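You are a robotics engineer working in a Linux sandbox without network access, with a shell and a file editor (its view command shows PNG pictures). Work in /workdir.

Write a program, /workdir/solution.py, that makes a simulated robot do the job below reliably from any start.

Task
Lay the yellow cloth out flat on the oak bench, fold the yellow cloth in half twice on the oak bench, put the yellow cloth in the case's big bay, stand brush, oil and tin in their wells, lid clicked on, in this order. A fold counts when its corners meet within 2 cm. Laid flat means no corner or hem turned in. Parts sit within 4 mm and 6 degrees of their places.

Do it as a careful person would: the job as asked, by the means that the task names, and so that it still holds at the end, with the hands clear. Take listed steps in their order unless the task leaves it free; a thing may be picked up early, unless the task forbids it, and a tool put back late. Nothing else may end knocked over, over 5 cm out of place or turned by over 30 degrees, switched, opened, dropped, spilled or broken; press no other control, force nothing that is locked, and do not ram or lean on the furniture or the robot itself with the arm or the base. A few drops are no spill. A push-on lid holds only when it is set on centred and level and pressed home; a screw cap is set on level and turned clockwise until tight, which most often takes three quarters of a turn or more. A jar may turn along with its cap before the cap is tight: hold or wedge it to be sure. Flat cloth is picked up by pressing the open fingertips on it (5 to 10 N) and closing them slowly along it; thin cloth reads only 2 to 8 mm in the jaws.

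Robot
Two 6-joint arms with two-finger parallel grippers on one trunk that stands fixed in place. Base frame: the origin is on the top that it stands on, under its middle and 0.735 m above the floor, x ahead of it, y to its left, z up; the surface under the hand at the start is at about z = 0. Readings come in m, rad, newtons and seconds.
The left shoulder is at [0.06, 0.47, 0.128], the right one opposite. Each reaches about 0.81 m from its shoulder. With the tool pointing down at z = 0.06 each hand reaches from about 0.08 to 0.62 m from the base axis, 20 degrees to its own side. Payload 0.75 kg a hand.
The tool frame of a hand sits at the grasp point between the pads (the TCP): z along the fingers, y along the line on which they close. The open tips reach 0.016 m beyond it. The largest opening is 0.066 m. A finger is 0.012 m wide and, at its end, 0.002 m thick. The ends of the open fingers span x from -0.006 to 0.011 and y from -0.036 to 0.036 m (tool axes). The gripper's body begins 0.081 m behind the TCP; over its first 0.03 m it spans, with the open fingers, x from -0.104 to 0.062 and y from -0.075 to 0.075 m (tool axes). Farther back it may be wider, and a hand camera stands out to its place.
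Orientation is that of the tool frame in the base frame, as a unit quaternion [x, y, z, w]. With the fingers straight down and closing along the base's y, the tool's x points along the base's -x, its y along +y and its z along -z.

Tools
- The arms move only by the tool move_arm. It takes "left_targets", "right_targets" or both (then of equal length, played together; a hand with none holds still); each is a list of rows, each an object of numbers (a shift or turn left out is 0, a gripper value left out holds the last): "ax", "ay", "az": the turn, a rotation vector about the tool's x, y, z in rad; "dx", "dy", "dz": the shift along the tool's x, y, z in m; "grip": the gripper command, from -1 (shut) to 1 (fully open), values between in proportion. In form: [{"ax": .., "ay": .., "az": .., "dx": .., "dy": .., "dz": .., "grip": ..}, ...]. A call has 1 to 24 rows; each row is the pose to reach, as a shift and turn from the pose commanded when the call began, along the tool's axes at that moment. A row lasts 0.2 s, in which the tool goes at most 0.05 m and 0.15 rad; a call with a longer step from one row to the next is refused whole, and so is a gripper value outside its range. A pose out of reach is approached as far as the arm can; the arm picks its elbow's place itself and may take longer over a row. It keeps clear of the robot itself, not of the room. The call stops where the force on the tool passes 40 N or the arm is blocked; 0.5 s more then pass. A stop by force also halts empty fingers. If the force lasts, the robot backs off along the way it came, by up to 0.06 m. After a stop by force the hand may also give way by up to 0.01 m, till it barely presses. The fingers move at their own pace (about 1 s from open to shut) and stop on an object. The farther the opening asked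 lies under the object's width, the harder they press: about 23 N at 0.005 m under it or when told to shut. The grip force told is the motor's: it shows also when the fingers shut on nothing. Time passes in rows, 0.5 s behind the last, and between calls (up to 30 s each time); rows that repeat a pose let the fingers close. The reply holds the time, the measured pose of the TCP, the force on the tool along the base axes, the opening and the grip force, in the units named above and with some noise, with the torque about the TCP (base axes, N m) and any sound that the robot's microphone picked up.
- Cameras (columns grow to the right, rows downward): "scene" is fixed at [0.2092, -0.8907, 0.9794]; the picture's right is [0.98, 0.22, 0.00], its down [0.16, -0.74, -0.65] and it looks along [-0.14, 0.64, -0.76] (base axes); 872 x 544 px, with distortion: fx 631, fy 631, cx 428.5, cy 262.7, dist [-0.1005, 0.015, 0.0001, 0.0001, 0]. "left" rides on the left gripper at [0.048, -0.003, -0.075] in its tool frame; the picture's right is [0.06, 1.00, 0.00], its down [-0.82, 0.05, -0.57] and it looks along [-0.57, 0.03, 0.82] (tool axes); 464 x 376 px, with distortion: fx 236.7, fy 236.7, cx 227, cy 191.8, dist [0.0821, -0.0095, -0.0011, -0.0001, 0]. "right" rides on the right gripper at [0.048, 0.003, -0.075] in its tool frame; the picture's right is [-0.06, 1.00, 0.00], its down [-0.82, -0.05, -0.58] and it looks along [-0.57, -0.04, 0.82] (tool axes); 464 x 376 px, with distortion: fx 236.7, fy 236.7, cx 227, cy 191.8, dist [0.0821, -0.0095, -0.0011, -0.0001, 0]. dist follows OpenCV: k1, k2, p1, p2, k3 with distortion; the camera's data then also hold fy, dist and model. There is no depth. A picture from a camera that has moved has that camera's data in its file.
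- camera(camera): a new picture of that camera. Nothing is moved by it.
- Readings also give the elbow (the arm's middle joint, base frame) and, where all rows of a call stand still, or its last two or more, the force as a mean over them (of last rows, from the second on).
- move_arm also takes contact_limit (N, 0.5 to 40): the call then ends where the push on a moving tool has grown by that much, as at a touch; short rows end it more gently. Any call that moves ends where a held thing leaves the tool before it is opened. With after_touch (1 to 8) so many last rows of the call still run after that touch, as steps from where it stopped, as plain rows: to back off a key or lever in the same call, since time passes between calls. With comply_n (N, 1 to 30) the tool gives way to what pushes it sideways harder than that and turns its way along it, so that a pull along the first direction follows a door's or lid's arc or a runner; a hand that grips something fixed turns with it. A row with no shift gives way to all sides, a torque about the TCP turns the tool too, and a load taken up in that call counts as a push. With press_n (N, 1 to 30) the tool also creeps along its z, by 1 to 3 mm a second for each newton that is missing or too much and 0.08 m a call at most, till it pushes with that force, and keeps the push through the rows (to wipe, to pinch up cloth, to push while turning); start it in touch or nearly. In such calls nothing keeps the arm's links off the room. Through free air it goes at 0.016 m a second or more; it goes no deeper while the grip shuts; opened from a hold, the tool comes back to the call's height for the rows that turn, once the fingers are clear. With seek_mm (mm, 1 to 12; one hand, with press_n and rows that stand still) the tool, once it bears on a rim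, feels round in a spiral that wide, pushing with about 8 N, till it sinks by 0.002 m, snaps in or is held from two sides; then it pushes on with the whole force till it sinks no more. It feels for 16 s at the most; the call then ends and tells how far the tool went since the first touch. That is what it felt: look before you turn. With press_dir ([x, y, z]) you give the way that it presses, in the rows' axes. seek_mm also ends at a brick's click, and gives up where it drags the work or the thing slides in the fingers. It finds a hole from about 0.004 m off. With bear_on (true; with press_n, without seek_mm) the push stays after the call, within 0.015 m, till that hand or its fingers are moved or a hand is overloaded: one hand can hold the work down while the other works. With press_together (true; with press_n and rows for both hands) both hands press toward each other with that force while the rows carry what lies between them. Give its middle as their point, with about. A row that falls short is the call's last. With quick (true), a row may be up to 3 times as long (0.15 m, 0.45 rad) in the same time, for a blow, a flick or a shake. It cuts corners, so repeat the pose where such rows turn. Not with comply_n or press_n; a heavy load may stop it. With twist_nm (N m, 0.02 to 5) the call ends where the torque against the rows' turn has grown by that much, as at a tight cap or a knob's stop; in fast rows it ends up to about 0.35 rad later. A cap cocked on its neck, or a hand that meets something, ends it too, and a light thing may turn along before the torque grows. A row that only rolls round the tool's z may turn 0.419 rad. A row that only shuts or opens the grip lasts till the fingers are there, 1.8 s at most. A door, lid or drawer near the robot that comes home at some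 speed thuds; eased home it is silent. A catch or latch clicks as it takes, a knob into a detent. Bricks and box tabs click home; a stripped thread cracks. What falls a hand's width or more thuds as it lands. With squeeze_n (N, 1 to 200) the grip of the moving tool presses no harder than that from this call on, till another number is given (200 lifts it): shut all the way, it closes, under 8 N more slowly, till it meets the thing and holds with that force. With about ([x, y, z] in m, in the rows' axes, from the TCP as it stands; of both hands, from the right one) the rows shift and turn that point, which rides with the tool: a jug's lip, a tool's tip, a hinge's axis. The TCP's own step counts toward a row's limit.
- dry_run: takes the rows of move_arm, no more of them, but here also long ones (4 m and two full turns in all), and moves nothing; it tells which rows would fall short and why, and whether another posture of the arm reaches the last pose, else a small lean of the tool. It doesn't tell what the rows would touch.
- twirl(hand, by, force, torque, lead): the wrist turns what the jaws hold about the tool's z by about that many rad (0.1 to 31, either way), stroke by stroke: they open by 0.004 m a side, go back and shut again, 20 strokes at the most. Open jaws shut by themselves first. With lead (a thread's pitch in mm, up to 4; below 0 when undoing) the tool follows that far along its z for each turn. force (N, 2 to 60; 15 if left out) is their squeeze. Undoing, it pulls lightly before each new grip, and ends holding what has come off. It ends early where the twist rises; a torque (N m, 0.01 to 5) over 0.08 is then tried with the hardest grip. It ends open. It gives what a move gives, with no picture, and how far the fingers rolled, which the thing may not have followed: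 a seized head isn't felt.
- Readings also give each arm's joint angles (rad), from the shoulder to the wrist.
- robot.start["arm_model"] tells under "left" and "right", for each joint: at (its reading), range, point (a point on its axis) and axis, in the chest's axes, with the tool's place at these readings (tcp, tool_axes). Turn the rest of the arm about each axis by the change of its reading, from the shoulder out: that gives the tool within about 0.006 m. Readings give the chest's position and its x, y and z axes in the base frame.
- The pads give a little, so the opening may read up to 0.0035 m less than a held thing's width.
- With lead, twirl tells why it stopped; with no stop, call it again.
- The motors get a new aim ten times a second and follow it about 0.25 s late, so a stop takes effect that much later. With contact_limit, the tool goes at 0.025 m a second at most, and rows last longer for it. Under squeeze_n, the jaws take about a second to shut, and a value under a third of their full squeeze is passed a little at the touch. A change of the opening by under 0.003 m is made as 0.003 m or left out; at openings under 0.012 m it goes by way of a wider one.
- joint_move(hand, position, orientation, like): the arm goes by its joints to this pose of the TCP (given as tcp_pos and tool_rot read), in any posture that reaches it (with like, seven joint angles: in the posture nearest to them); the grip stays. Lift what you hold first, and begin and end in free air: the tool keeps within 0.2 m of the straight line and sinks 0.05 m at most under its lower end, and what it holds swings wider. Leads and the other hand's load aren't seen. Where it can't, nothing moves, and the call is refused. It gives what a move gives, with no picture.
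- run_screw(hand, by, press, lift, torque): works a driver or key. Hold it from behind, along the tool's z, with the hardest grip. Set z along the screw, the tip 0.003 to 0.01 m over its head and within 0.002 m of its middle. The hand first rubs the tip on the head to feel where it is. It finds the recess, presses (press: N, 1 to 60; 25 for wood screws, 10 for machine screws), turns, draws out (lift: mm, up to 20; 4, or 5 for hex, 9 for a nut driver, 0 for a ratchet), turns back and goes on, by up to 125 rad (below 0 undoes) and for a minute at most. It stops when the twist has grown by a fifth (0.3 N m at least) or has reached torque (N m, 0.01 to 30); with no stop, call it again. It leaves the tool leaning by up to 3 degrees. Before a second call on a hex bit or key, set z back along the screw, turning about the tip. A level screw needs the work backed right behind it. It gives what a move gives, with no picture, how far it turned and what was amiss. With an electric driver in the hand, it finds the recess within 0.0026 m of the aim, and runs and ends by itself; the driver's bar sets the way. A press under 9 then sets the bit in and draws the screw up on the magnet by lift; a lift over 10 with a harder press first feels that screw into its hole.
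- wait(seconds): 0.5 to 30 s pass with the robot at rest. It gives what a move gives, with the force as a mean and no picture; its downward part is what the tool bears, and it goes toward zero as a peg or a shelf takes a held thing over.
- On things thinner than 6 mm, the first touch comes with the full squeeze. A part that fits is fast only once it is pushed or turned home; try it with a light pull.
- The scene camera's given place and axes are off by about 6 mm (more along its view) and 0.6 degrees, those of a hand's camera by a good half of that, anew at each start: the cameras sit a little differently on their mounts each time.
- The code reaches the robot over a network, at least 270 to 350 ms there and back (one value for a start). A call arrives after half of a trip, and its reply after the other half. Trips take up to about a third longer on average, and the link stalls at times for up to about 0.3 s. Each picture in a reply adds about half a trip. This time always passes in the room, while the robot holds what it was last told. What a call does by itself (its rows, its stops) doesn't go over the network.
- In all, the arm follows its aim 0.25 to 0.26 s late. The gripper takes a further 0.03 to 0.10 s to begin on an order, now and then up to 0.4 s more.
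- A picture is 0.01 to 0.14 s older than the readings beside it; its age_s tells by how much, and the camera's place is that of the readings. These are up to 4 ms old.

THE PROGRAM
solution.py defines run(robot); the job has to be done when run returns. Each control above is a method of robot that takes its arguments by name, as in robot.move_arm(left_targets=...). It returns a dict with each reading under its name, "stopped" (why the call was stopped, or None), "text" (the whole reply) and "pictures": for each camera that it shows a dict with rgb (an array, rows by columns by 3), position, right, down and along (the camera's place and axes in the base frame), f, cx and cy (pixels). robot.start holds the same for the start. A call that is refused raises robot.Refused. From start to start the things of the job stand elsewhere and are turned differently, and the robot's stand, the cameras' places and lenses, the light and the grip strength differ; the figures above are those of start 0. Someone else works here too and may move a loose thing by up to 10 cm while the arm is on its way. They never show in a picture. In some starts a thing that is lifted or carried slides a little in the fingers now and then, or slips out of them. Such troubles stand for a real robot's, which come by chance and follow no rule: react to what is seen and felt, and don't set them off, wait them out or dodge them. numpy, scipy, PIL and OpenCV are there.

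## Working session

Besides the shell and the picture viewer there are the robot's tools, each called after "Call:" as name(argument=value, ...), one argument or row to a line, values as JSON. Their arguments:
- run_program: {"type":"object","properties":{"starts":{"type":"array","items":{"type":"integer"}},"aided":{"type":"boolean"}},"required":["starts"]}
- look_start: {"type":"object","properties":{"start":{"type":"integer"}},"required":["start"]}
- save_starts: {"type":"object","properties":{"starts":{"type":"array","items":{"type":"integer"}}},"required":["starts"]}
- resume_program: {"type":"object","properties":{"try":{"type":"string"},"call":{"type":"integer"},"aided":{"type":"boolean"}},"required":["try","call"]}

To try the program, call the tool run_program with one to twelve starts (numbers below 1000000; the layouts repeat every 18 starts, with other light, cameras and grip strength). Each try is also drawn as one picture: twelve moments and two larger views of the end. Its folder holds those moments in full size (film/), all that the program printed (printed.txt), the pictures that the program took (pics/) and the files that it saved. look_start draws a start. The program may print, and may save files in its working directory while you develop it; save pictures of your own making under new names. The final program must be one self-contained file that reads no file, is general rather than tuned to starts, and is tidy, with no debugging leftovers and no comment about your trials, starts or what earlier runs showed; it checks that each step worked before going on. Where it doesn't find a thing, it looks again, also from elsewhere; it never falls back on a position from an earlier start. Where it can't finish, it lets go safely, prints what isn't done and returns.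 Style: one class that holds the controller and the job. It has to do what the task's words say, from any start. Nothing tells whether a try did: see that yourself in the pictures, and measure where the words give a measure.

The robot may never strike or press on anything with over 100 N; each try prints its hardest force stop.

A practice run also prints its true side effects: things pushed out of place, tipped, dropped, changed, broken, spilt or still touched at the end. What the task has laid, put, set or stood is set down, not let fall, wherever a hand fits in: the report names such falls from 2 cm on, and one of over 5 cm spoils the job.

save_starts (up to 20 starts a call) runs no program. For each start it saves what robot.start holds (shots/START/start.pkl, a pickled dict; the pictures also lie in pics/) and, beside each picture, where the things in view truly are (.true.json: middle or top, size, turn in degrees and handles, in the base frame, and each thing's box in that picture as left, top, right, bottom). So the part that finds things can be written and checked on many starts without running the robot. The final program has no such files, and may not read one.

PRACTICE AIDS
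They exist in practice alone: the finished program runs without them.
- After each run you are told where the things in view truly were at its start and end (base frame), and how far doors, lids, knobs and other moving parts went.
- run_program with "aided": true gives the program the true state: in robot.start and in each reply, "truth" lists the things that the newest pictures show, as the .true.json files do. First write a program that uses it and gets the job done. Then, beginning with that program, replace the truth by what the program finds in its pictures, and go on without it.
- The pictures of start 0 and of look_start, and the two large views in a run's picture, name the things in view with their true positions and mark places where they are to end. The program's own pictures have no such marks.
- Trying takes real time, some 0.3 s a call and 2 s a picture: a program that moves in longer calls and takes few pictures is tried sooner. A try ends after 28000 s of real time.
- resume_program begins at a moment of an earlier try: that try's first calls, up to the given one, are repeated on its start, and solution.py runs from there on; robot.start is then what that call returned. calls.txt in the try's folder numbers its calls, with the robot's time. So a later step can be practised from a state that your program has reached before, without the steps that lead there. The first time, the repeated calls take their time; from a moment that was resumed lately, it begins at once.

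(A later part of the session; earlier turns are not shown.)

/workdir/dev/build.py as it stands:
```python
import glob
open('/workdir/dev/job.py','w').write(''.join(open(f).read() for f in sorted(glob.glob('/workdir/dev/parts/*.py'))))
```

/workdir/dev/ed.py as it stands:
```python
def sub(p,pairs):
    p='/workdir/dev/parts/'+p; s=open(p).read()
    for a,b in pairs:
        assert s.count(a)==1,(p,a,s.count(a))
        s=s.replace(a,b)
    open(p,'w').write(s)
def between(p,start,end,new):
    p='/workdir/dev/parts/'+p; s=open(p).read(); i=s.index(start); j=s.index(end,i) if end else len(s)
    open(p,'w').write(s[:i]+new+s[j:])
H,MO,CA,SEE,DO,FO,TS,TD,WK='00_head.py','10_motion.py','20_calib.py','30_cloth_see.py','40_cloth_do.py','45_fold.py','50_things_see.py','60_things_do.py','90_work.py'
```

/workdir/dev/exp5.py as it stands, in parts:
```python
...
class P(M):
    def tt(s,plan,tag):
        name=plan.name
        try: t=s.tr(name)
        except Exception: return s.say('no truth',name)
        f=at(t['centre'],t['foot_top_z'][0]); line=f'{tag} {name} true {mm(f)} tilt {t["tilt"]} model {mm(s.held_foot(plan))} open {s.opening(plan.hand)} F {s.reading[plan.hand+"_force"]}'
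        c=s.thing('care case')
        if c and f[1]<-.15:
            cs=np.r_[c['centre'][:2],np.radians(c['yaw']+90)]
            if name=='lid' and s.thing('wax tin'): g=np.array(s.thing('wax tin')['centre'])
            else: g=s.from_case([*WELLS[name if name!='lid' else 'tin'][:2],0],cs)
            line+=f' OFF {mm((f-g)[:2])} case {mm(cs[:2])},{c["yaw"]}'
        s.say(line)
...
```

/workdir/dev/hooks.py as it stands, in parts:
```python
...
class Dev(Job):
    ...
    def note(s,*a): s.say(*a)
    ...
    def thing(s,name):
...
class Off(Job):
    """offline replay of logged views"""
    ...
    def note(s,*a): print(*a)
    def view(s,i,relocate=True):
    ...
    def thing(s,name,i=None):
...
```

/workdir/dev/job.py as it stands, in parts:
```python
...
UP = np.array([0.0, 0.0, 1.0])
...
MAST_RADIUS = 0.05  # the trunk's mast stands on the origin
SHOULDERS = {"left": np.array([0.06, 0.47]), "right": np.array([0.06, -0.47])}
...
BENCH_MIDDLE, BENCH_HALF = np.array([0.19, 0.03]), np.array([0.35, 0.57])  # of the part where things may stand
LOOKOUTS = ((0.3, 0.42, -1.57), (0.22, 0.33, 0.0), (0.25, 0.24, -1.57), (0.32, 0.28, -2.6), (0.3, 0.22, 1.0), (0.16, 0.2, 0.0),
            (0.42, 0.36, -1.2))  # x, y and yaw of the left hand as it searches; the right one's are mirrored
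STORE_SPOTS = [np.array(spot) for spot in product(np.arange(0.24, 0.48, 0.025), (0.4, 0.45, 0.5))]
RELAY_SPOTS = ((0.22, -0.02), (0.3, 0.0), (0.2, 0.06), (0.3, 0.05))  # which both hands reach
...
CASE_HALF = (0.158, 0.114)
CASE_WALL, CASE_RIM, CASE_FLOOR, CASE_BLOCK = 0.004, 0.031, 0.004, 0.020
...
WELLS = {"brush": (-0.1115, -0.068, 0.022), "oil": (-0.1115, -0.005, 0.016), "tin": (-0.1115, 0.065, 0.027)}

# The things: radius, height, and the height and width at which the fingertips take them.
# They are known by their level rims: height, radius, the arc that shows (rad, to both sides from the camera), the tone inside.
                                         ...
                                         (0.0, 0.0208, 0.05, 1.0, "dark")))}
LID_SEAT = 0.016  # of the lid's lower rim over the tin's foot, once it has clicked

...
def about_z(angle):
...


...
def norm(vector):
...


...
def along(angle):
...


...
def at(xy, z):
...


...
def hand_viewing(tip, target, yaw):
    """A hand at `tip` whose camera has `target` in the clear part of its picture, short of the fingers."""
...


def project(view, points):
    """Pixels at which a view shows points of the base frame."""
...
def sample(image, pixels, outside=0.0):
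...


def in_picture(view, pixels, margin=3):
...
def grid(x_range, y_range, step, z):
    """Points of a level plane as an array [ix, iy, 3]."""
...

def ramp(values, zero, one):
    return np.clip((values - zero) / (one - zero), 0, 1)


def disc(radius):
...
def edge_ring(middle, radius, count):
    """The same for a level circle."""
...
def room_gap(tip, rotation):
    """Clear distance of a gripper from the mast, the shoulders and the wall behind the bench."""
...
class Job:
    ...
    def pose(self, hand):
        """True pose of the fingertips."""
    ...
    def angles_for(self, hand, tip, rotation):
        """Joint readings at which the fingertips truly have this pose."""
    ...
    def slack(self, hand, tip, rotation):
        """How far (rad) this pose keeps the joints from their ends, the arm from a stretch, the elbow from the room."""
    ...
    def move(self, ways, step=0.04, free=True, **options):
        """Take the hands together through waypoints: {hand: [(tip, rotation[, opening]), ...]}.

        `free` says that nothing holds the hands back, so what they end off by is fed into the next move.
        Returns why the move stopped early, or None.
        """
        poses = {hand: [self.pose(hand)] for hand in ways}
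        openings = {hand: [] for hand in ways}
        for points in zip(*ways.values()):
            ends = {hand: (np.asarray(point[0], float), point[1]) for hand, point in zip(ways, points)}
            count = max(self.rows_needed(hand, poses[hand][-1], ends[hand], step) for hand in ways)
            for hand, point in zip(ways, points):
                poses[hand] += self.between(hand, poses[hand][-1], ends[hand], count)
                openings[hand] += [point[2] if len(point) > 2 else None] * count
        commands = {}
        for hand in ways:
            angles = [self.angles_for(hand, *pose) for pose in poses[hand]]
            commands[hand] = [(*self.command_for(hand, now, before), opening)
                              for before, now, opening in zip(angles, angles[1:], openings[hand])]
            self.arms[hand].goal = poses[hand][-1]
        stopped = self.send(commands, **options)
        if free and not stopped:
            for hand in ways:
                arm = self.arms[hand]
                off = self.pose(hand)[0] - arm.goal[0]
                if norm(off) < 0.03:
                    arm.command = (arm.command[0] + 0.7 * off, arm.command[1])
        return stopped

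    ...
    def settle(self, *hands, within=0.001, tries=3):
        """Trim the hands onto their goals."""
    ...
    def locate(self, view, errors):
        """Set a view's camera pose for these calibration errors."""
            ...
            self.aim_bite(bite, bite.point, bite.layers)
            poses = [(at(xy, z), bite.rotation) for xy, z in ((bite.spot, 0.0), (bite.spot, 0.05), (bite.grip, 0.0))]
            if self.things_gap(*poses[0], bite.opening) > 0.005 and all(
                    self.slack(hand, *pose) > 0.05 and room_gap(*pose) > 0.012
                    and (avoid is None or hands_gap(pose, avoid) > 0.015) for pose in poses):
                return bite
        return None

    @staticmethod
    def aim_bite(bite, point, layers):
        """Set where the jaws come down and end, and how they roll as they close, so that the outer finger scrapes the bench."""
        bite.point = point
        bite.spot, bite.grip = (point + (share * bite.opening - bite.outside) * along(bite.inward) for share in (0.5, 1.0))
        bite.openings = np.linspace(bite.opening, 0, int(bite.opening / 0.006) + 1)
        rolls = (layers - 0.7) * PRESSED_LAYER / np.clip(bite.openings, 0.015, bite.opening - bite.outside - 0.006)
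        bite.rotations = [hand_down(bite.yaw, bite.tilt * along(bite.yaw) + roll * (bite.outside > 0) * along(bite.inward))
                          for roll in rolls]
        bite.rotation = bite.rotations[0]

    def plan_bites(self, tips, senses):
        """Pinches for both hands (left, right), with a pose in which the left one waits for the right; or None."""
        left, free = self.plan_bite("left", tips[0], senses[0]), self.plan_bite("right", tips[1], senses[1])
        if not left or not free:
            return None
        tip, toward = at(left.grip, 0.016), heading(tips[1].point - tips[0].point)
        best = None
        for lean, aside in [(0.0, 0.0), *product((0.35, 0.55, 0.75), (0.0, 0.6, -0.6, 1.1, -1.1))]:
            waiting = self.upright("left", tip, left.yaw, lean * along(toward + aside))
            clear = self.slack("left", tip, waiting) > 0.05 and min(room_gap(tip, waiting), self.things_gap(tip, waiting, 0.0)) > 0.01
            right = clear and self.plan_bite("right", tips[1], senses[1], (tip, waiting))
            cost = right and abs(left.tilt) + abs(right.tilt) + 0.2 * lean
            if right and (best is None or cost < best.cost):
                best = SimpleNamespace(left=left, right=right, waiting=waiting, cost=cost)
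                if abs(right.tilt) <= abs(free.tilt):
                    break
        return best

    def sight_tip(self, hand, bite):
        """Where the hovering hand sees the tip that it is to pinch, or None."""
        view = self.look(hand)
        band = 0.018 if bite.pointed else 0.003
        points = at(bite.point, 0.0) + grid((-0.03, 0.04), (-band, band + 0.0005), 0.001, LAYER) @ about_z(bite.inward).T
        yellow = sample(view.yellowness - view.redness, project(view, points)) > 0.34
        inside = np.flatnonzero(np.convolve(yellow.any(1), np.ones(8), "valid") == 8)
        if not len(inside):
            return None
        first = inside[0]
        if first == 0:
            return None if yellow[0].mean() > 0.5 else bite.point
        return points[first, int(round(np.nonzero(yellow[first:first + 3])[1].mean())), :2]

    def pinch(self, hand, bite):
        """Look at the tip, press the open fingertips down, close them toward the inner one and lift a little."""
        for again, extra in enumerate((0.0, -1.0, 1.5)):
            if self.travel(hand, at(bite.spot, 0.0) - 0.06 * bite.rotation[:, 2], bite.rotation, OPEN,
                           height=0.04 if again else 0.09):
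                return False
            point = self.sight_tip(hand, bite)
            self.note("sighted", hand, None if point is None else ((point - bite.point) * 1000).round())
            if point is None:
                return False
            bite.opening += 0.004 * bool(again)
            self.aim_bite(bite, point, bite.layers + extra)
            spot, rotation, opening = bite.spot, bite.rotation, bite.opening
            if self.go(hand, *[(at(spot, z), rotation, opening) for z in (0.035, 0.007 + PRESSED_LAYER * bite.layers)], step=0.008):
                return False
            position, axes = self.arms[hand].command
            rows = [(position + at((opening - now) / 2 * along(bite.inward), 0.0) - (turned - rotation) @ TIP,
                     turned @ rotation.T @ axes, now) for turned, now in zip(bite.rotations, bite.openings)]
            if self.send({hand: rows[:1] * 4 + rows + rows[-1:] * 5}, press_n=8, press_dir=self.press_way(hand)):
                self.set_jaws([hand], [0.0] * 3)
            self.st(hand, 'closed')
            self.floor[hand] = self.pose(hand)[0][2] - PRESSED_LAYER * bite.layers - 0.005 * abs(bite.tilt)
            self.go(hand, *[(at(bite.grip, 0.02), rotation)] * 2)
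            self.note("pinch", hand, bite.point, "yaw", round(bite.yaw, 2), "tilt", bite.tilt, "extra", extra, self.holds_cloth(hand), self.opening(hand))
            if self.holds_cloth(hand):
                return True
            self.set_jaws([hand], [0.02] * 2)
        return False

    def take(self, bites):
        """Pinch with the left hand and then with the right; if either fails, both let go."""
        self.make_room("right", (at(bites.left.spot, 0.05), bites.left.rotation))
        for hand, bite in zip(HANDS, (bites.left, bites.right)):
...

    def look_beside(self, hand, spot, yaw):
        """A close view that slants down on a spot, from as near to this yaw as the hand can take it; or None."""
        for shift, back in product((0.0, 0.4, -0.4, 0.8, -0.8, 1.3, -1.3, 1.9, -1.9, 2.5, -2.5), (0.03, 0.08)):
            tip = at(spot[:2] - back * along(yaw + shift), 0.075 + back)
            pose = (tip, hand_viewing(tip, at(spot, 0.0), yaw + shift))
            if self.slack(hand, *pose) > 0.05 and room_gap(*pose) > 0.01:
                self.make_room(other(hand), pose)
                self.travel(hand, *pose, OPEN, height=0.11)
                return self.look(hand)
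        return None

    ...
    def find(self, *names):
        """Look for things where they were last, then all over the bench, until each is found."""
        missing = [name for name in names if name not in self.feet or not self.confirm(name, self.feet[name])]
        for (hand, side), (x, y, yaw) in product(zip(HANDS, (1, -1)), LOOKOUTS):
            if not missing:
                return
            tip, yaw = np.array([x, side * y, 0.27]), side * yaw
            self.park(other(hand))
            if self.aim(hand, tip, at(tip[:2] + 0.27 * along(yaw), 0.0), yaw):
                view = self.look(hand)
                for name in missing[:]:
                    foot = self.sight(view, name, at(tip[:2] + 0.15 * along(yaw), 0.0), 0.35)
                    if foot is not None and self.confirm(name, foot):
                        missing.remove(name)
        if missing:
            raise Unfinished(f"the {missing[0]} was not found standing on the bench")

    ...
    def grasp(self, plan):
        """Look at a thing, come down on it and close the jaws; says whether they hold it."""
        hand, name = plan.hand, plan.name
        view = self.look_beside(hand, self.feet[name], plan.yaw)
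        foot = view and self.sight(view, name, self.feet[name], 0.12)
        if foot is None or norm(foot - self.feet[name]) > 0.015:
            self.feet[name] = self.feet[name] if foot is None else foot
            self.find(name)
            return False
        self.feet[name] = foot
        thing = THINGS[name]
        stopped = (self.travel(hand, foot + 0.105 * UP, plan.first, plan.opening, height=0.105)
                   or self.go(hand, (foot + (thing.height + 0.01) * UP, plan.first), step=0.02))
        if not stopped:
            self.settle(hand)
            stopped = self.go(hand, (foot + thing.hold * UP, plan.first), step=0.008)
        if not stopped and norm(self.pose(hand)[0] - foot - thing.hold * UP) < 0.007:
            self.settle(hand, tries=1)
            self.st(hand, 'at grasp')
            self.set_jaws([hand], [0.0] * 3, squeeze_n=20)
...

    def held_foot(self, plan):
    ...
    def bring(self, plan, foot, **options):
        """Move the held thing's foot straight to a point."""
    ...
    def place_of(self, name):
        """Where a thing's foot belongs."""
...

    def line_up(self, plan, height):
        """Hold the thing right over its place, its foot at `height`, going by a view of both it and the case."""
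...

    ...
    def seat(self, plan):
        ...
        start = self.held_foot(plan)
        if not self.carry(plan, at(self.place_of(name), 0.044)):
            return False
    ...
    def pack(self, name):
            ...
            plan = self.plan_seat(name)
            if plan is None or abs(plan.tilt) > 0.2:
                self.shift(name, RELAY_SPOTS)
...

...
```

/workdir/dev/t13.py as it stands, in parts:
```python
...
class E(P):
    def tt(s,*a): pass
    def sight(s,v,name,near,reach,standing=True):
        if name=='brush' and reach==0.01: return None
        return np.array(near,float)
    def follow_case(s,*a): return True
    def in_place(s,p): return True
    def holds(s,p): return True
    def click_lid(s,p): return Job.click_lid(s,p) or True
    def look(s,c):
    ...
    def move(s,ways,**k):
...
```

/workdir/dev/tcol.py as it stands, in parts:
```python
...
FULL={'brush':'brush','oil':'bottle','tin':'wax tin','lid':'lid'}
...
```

View /workdir/tmp/a.png

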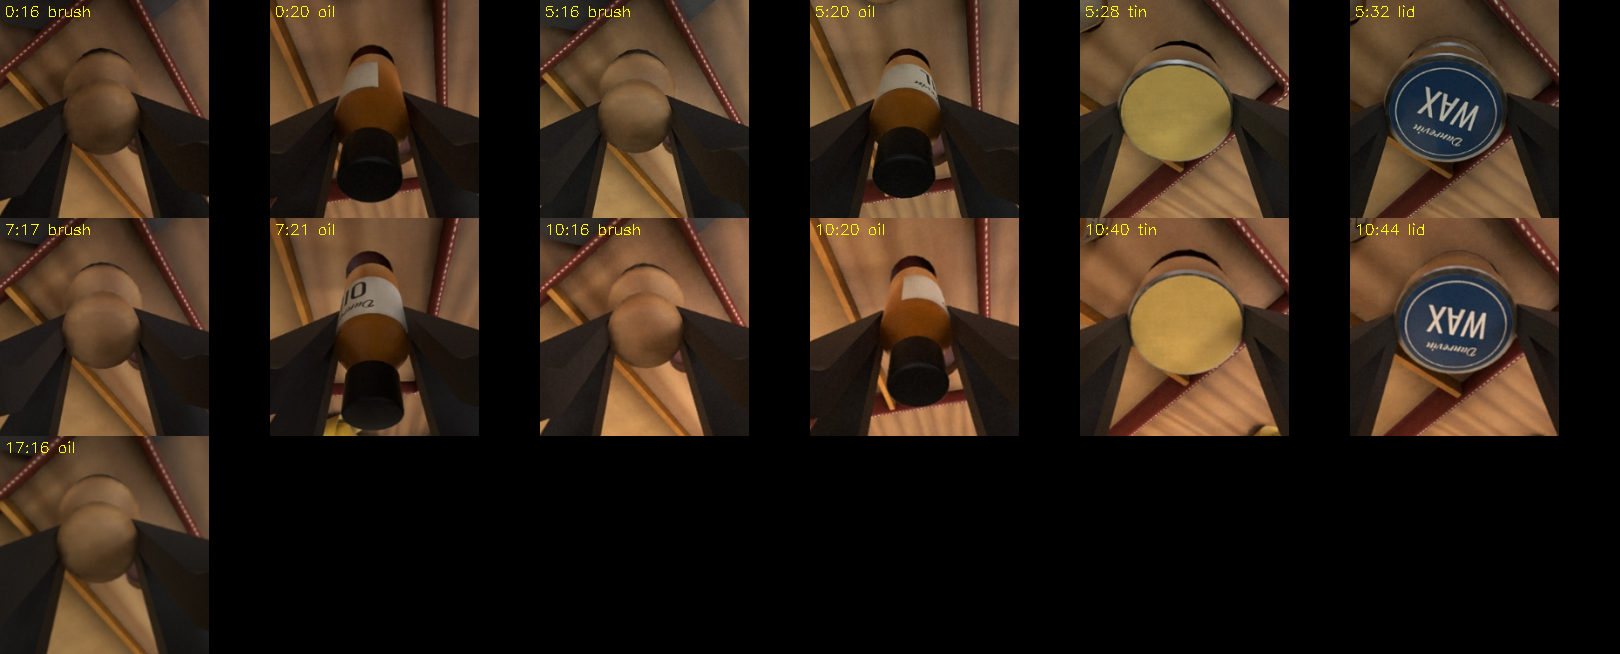

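```bash
cd /workdir/dev; python3 - <<'EOF'
from tcol import *
def val(o,i,f,z=0.025):
    v=o.view(i); P=edge_ring(f+z*UP,.012,12)[0]; px=project(v,P)
    if not in_picture(v,px).all() or sample(v.fingers,px).max()>0 or norm(v.pos-f)>.5: return ''
    return ' %d:%5.2f,%5.2f,%4.2f'%(i,*(np.median(sample(m,px)) for m in (v.redness,v.yellowness,v.light)))
for r in (0,5,7,8,9,10,17):
    o=Off(f'050_start{r}'); line=str(r); n=0
    for i,e in enumerate(o.L):
        t=o.thing('wax tin',i)
        if t and e['camera']!='scene':
            x=val(o,i,at(t['centre'],t['foot_top_z'][0]))
            if x and (n<4 or e['camera']=='right'): line+=x.replace(':',e['camera'][0]); n+=1
    print(line[:230])
EOF
```

```text
0 0l-0.12, 0.18,1.54 1l-0.11, 0.20,1.47 10l-0.11, 0.20,1.48 14l-0.11, 0.24,1.59
5 1l-0.13, 0.13,1.45 2l-0.13, 0.15,1.70 3l-0.13, 0.13,1.53 10l-0.13, 0.13,1.53 27r-0.12, 0.18,1.38 28r-0.10, 0.20,1.10 29r-0.13, 0.09,1.53 32r-0.77,-0.73,0.37 33r-0.44,-0.60,0.74
7 0l-0.12, 0.13,1.59 1l-0.11, 0.22,1.50 5l-0.11, 0.23,1.58 9l-0.11, 0.22,1.59
8 0l-0.12, 0.13,1.60 1l-0.10, 0.24,1.42 3l-0.13, 0.04,1.56
9 0l-0.11, 0.20,1.55 1l-0.11, 0.23,1.49 4l-0.11, 0.00,1.45 8l-0.11, 0.22,1.63
10 5l-0.10, 0.23,1.47 6l-0.11, 0.12,1.41 38l-0.11, 0.12,1.42 39r-0.11, 0.14,1.46 40r-0.11, 0.21,1.12 41r-0.12, 0.12,1.46 44r-0.68,-0.75,0.40 45r-0.32,-0.41,0.75 46r-0.29,-0.39,0.67 47r-0.31,-0.37,0.95 54r-0.30,-0.41,0.75 57r-0.43,
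17 6l-0.11, 0.26,1.68 7l-0.13, 0.10,1.32
```

```bash
cd /workdir/dev; cat > tcover.py <<'EOF'
from hooks import *
o=Off('050_start5'); v0=o.view(0); o.errors['left']=np.zeros(15)
G=grid((-.04,.53),(-.04,.56),.015,0).reshape(-1,3); G=G[(norm(G[:,:2])>.08)&(norm(G[:,:2]-SHOULDERS['left'])>.11)&~((G[:,0]<.06)&(G[:,1]>.4))]
fing=cv2.dilate(v0.fingers,disc(16)); C=[]
for x,y,yaw in product(np.arange(.1,.46,.05),np.arange(.1,.52,.05),np.arange(-2.8,2.0,.4)):
    tip=np.array([x,y,.27]); R=hand_viewing(tip,at(tip[:2]+.15*along(yaw),0),yaw)
    if o.slack('left',tip,R)<.15 or room_gap(tip,R)<.03: continue
    v0.angles=o.angles_for('left',tip,R); o.locate(v0,o.errors['left']); px=project(v0,G+.02*UP); d=G-v0.pos
    sh=np.array(SHOULDERS['left']); s=np.clip(((sh-v0.pos[:2])*d[:,:2]).sum(1)/(d[:,:2]**2).sum(1),0,1); hid=(norm(v0.pos[:2]+s[:,None]*d[:,:2]-sh)<.07)&(v0.pos[2]*(1-s)<.2)
    C.append(((round(x,2),round(y,2),round(yaw,1)),in_picture(v0,px,25)&(sample(fing,px)==0)&(norm(d)<.5)&(norm(d[:,:2])/v0.pos[2]>.33)&~hid))
cnt=np.zeros(len(G))
for k in range(9):
    w=np.where(cnt==0,1,np.where(cnt==1,.12,.02)); b=max(C,key=lambda c:(c[1]*w).sum()); cnt+=b[1]; print(tuple(map(float,b[0])),(cnt>0).mean().round(3),(cnt>1).mean().round(3))
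print(G[cnt==0][:,:2].round(2).tolist())
EOF
python3 tcover.py
```

```text
(0.25, 0.25, -1.6) 0.321 0.0
(0.25, 0.2, 1.6) 0.629 0.007
(0.3, 0.35, 0.8) 0.799 0.084
(0.25, 0.2, -2.0) 0.902 0.268
(0.25, 0.1, 0.8) 0.942 0.497
(0.3, 0.35, 0.4) 0.96 0.634
(0.15, 0.25, -2.8) 0.98 0.743
(0.35, 0.15, -0.8) 0.991 0.818
(0.35, 0.4, -2.8) 0.995 0.906
[[-0.02, 0.08], [0.03, 0.08], [0.05, 0.06], [0.05, 0.08], [0.51, 0.56], [0.53, 0.54], [0.53, 0.56]]
```

```bash
cd /workdir/dev; python3 - <<'EOF'
from ed import *
between(H,'LOOKOUTS =','STORE_SPOTS','''# Where (x, y, yaw) the left hand looks for the things from; the right one's places are mirrored.
LOOKOUTS = ((0.25, 0.25, -1.6), (0.25, 0.2, 1.6), (0.3, 0.35, 0.8), (0.25, 0.1, 0.8), (0.35, 0.4, -2.8), (0.15, 0.25, -2.8),
            (0.25, 0.2, -2.0), (0.3, 0.35, 0.4), (0.35, 0.15, -0.8))
''')
between(H,'# The things: radius','LID_SEAT','''# The things: radius, height, and the height and width at which the fingertips take them. They are known by their level rims:
# height, radius, the arc that shows (rad, to both sides of the camera) and the tone inside. `base` shows when they are held.
THINGS = {"tin": SimpleNamespace(radius=0.026, height=0.025, hold=0.017, width=0.052,
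                                 rims=((0.025, 0.0244, 0.1, 1.45, "wax"), (0.025, 0.0244, 1.7, 3.05, "wax")),
                                 base=((0.0, 0.026, 0.05, 0.9, "bright"),)),
          "lid": SimpleNamespace(radius=0.0285, height=0.012, hold=0.004, width=0.057,
                                 rims=((0.012, 0.0281, 0.1, 1.45, "blue"), (0.012, 0.0281, 1.7, 3.05, "blue")),
                                 base=((0.012, 0.0281, 0.05, 1.0, "blue"),)),
          "oil": SimpleNamespace(radius=0.015, height=0.080, hold=0.035, width=0.030,
                                 rims=((0.08, 0.009, 1.3, 3.05, "grey"), (0.05, 0.0147, 1.2, 1.9, "amber")),
                                 base=((0.0, 0.015, 0.05, 0.9, "amber"),)),
          "brush": SimpleNamespace(radius=0.021, height=0.064, hold=0.04, width=0.027,
                                   rims=((0.0157, 0.021, 0.05, 0.6, "wood"), (0.0157, 0.021, 0.6, 1.1, "wood"),
                                         (0.0, 0.0208, 0.05, 1.0, "bristle")),
                                   base=((0.0157, 0.021, 0.05, 0.9, "bright"),))}
''')
between(TS,'    @staticmethod\n    def tone','    def look_beside','''    @staticmethod
    def tone(view, name):
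        """How much each pixel of a view has one of the things' tones."""
        light, redness, yellowness = view.light, view.redness, view.yellowness
        if name == "wax":
            return ramp(light, 0.8, 1.15) * ramp(yellowness, 0.5, 0.32) * ramp(yellowness - redness, 0.04, 0.14)
        if name == "blue":
            return ramp(redness + yellowness, -0.15, -0.6) * ramp(light, 0.15, 0.3)
        if name == "grey":
            return ramp(redness + yellowness, 0.0, -0.25) * ramp(light, 0.9, 0.6)
        if name == "amber":
            return ramp(redness, 0.02, 0.2) * ramp(yellowness, 0.15, 0.5)
        shade = np.log(light + 0.05) * (1 if name in ("bright", "wood") else -1)
        if name in ("bright", "dark"):
            return 0.8 * shade
        return np.where((yellowness < 0.33) & (redness + yellowness > -0.6), 1.5 * shade, -2.0)

    def rate(self, view, rims, feet, band):
        """How well these rims, standing at each of these places, match a view, up to 1.

        Each rim has to have its tone `band` inside it, and not outside it.
        """
        toward = np.arctan2(*(view.pos - feet)[:, 1::-1].T)
        ratings, showing = [], []
        for z, radius, first, last, tone in rims:
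            if tone not in view.tones:
                view.tones[tone] = self.tone(view, tone)
            angles = toward[:, None, None] + np.outer([1, -1], np.linspace(first, last, 7))
            outward = np.stack([np.cos(angles), np.sin(angles), 0 * angles], -1)
            inner, outer = (project(view, feet[:, None, None] + z * UP + (radius + way * band) * outward) for way in (-1, 1))
            seen = in_picture(view, outer) & (sample(view.fingers, outer) + sample(view.fingers, inner) == 0)
            contrast = np.minimum(sample(view.tones[tone], inner) - sample(view.tones[tone], outer), 1.0)
            ratings.append((contrast * seen).sum(-1) / np.maximum(seen.sum(-1), 1))
            showing.append(seen.mean(-1))
        ratings, showing = np.hstack(ratings), np.hstack(showing)
        mean = (ratings * showing).sum(1) / np.maximum(showing.sum(1), 0.1)
        return (mean + np.where(showing > 0.4, ratings, mean[:, None]).min(1)) / 2 * ramp(showing.mean(1), 0.35, 0.65)

    def match(self, view, rims, feet, least):
        """The place, to a fraction of a millimetre, by the best of `feet` for these rims; None if that rates under `least`."""
        feet = feet[in_picture(view, project(view, feet)) & (norm(feet - view.pos) < 0.56)]
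        ratings = self.rate(view, rims, feet, 0.0025) - least if len(feet) else np.array([-1.0])
        self.note("match", rims[0][4], self.rate(view, rims, feet[[ratings.argmax()]], 0.0025).round(2) if len(feet) else None, feet[ratings.argmax()] if len(feet) else None)
        if ratings.max() < 0:
            return None
        feet = around(feet[ratings.argmax()], 0.004, 0.0004)
        ratings = self.rate(view, rims, feet, np.clip(0.006 * norm(feet[0] - view.pos), 0.0007, 0.002))
        return feet[(ratings > ratings.max() - 0.04) & (norm(feet - feet[ratings.argmax()]) < 0.002)].mean(0)

    def ground(self, points):
        """Height of what a thing would stand on at these points."""
        local = (points - at(self.case, 0.0)) @ about_z(self.case[2])
        return np.where((np.abs(local[..., :2]) < CASE_HALF).all(-1), CASE_BLOCK, 0.0)

    def sight(self, view, name, near, reach, least=0.45):
        """Where a view shows a thing standing within `reach` of `near`, or None."""
        feet = around(near, reach, 0.003)
        feet[:, 2] = self.ground(feet)
        free = (np.abs(feet[:, :2] - BENCH_MIDDLE) < BENCH_HALF).all(1) & (norm(feet[:, :2]) > MAST_RADIUS)
        for known in set(self.feet) - {name}:
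            if (known, name) != ("tin", "lid") or known not in self.packed:
                free &= norm((feet - self.feet[known])[:, :2]) > THINGS[known].radius + 0.008
        foot = self.match(view, THINGS[name].rims, feet[free], least)
        if foot is None and name in self.feet:
            foot = self.match(view, THINGS[name].rims, feet[free & (norm((feet - self.feet[name])[:, :2]) < 0.02)], 0.3)
        return foot

''')
sub(TS,[('at(tip[:2] + 0.27 * along(yaw), 0.0), yaw)','at(tip[:2] + 0.15 * along(yaw), 0.0), yaw)'),
('at(tip[:2] + 0.15 * along(yaw), 0.0), 0.35)','at(tip[:2] + 0.15 * along(yaw), 0.0), 0.35, 0.5 if name == "brush" else 0.33)')])
sub(H,[('def ramp(','''def around(point, reach, step):
    """Level points in a square round a point."""
    span = (-reach, reach + step / 2)
    return point + grid(span, span, step, 0.0).reshape(-1, 3)


def ramp(''')])
sub(MO,[('''        if free and not stopped:
            for hand in ways:
                arm = self.arms[hand]
                off = self.pose(hand)[0] - arm.goal[0]
''','''        if not stopped:
            for hand in ways:
                arm = self.arms[hand]
                off = (self.pose(hand)[0] - arm.goal[0]) * free
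'''),('''        `free` says that nothing holds the hands back, so what they end off by is fed into the next move.
''','''        `free` says that nothing holds the hands back (or along which axes): what they end off by is fed into the next move.
''')])
between(TD,'    def line_up','    def click_lid','''    def line_up(self, plan):
        """Where the held thing has to go down, or None.

        It is held a little beyond that place, so that one picture shows its base and, behind it, the rim that it is to meet.
        """
        name = plan.name
        place = self.place_of(name)
        rim = ((THINGS["tin"].height - LID_SEAT, THINGS["tin"].rims[0][1], 0.05, 1.1, "wax") if name == "lid"
               else (CASE_BLOCK - CASE_FLOOR, WELLS[name][2], 0.05, 1.1, "dark"))
        self.bring(plan, at(place - 0.013 * plan.last[:, 0], 0.042), step=0.01)
        view = self.look(plan.hand)
        foot = self.match(view, THINGS[name].base, around(self.held_foot(plan), 0.006, 0.001), 0.3)
        seen = self.match(view, [rim], around(place, 0.008, 0.001), 0.3)
        self.note("in hand", None if foot is None else ((foot - self.held_foot(plan)) * 1000).round(1), "place", None if seen is None else ((seen - place) * 1000).round(1))
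        if foot is not None:
            tip, rotation = self.pose(plan.hand)
            plan.held = rotation.T @ (foot - tip)
        return seen if self.holds(plan) else None

    def lower(self, plan, place, rim):
        """Lower the held thing onto a place in small steps, until the soft arm lags because the thing bears."""
        self.bring(plan, at(place, rim + 0.012), step=0.006)
        self.settle(plan.hand, within=0.0006)
        lags = []
        for z in np.arange(rim + 0.008, place[2] - 0.006, -0.002):
            self.bring(plan, at(place, z), free=np.array([1, 1, 0]) * (z > rim - 0.002))
            lags.append(self.held_foot(plan)[2] - z)
            self.tt(plan, f'lower {z:.3f} {((self.held_foot(plan) - at(place, z)) * 1000).round(1)}')
            if lags[-1] > min(lags) + 0.0025:
                break

    def insert(self, plan):
        """Set the held thing into its well, or the lid over the tin, feeling round if it bears on the rim."""
        rim = CASE_FLOOR + THINGS["tin"].height if plan.name == "lid" else CASE_BLOCK
        for offset in ((0, 0), (1, 0), (-1, 0), (0, 1), (0, -1), (2, 0), (-2, 0)):
            place = self.line_up(plan)
            if place is None:
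                break
            self.lower(plan, place + at(plan.last[:2, :2] @ offset * 0.0015, 0.0), rim)
            if self.holds(plan) and self.held_foot(plan)[2] < place[2] + 0.006:
                return True
            self.bring(plan, at(self.held_foot(plan), rim + 0.012), step=0.008)
        return False

    def in_place(self, plan):
        """Look whether a thing that has been let go hides the red floor of its well, or the lid lies on the tin."""
        name = plan.name
        view = self.look(plan.hand)
        self.follow_case(view, WELLS.get(name, WELLS["tin"]))
        place = self.place_of(name)
        if name == "lid":
            foot = self.match(view, THINGS[name].rims, around(place + 0.002 * UP, 0.012, 0.002), 0.4)
            self.note("in place", name, None if foot is None else ((foot - place) * 1000).round(1))
            return foot is not None and norm((foot - place)[:2]) < 0.005
        well = project(view, edge_ring(at(place, CASE_BLOCK), 0.6 * WELLS[name][2], 24)[0])
        self.note("well red", sample(view.case_red, well).mean())
        return sample(view.case_red, well).mean() < 0.2

''')
sub(TD,[('if plan is None or abs(plan.tilt) > 0.2:','if plan is None or abs(plan.tilt) > 0.2 or self.feet[name][2] > 0.0:'),
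('''at(self.place_of(name), 0.044)):''','''at(self.place_of(name) - 0.013 * plan.last[:, 0], 0.044)):''')])
EOF
python3 build.py; sed -i "s/    def follow_case(s,\*a): return True/    def follow_case(s,*a): return True\n    def match(s,v,r,f,l): return f.mean(0)/; s/def sight(s,v,name,near,reach,standing=True)/def sight(s,v,name,near,reach,least=0)/" t13.py; python3 t13.py "[5]" 2>&1 | cut -c1-200
cat > tin2.py <<'EOF'
from tcol import *
for run in sys.argv[1].split(','):
  o=Off('050_start'+run); seen=set(); o.note=lambda *a:print('   ',*a[1:3],end='')
  for i,e in enumerate(o.L):
    if e['tag']=='line_up':
      v=o.view(i); n=min(THINGS,key=lambda n:abs(THINGS[n].width-.0012-v.opening))
      if n in seen: continue
      seen.add(n); t=o.thing(FULL[n],i); off=at(o.case[:2]-[.24,-.29],0); f=at(t['centre'],t['foot_top_z'][0])+off
      g=o.match(v,THINGS[n].base,around(f,.006,.001),.1); print('',run,n,None if g is None else ((g-f)*1e3).round(1))
EOF
python3 tin2.py 0,5,7,10,17
```

```text
5 2 [190 t=335 rt=2] END
    bright [0.51] 0 brush [ 1.6 -0.8  0. ]
    amber [0.07] 0 oil None
    bright [0.45] 5 brush [2.7 1.5 0. ]
    amber [0.03] 5 oil None
    bright [0.46] 5 tin [4.3 2.7 0. ]
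    blue [1.] 5 lid [3.6 2.6 0. ]
    bright [0.43] 7 brush [ 1.8 -1.   0. ]
    amber [0.1] 7 oil None
    bright [0.45] 10 brush [2.9 2.1 0. ]
    amber [0.05] 10 oil None
    bright [0.57] 10 tin [2.7 1.2 0. ]
    blue [1.] 10 lid [3.7 2.2 0. ]
    bright [0.27] 17 brush [3.  1.1 0. ]
    amber [0.08] 17 oil None
```

```bash
cd /workdir && wc -l dev/parts/* 2>/dev/null || ls dev
```

```text
   288 dev/parts/00_head.py
   318 dev/parts/10_motion.py
   281 dev/parts/20_calib.py
   108 dev/parts/30_cloth_see.py
   275 dev/parts/40_cloth_do.py
   161 dev/parts/45_fold.py
   144 dev/parts/50_things_see.py
   277 dev/parts/60_things_do.py
     3 dev/parts/90_work.py
  1855 total
```

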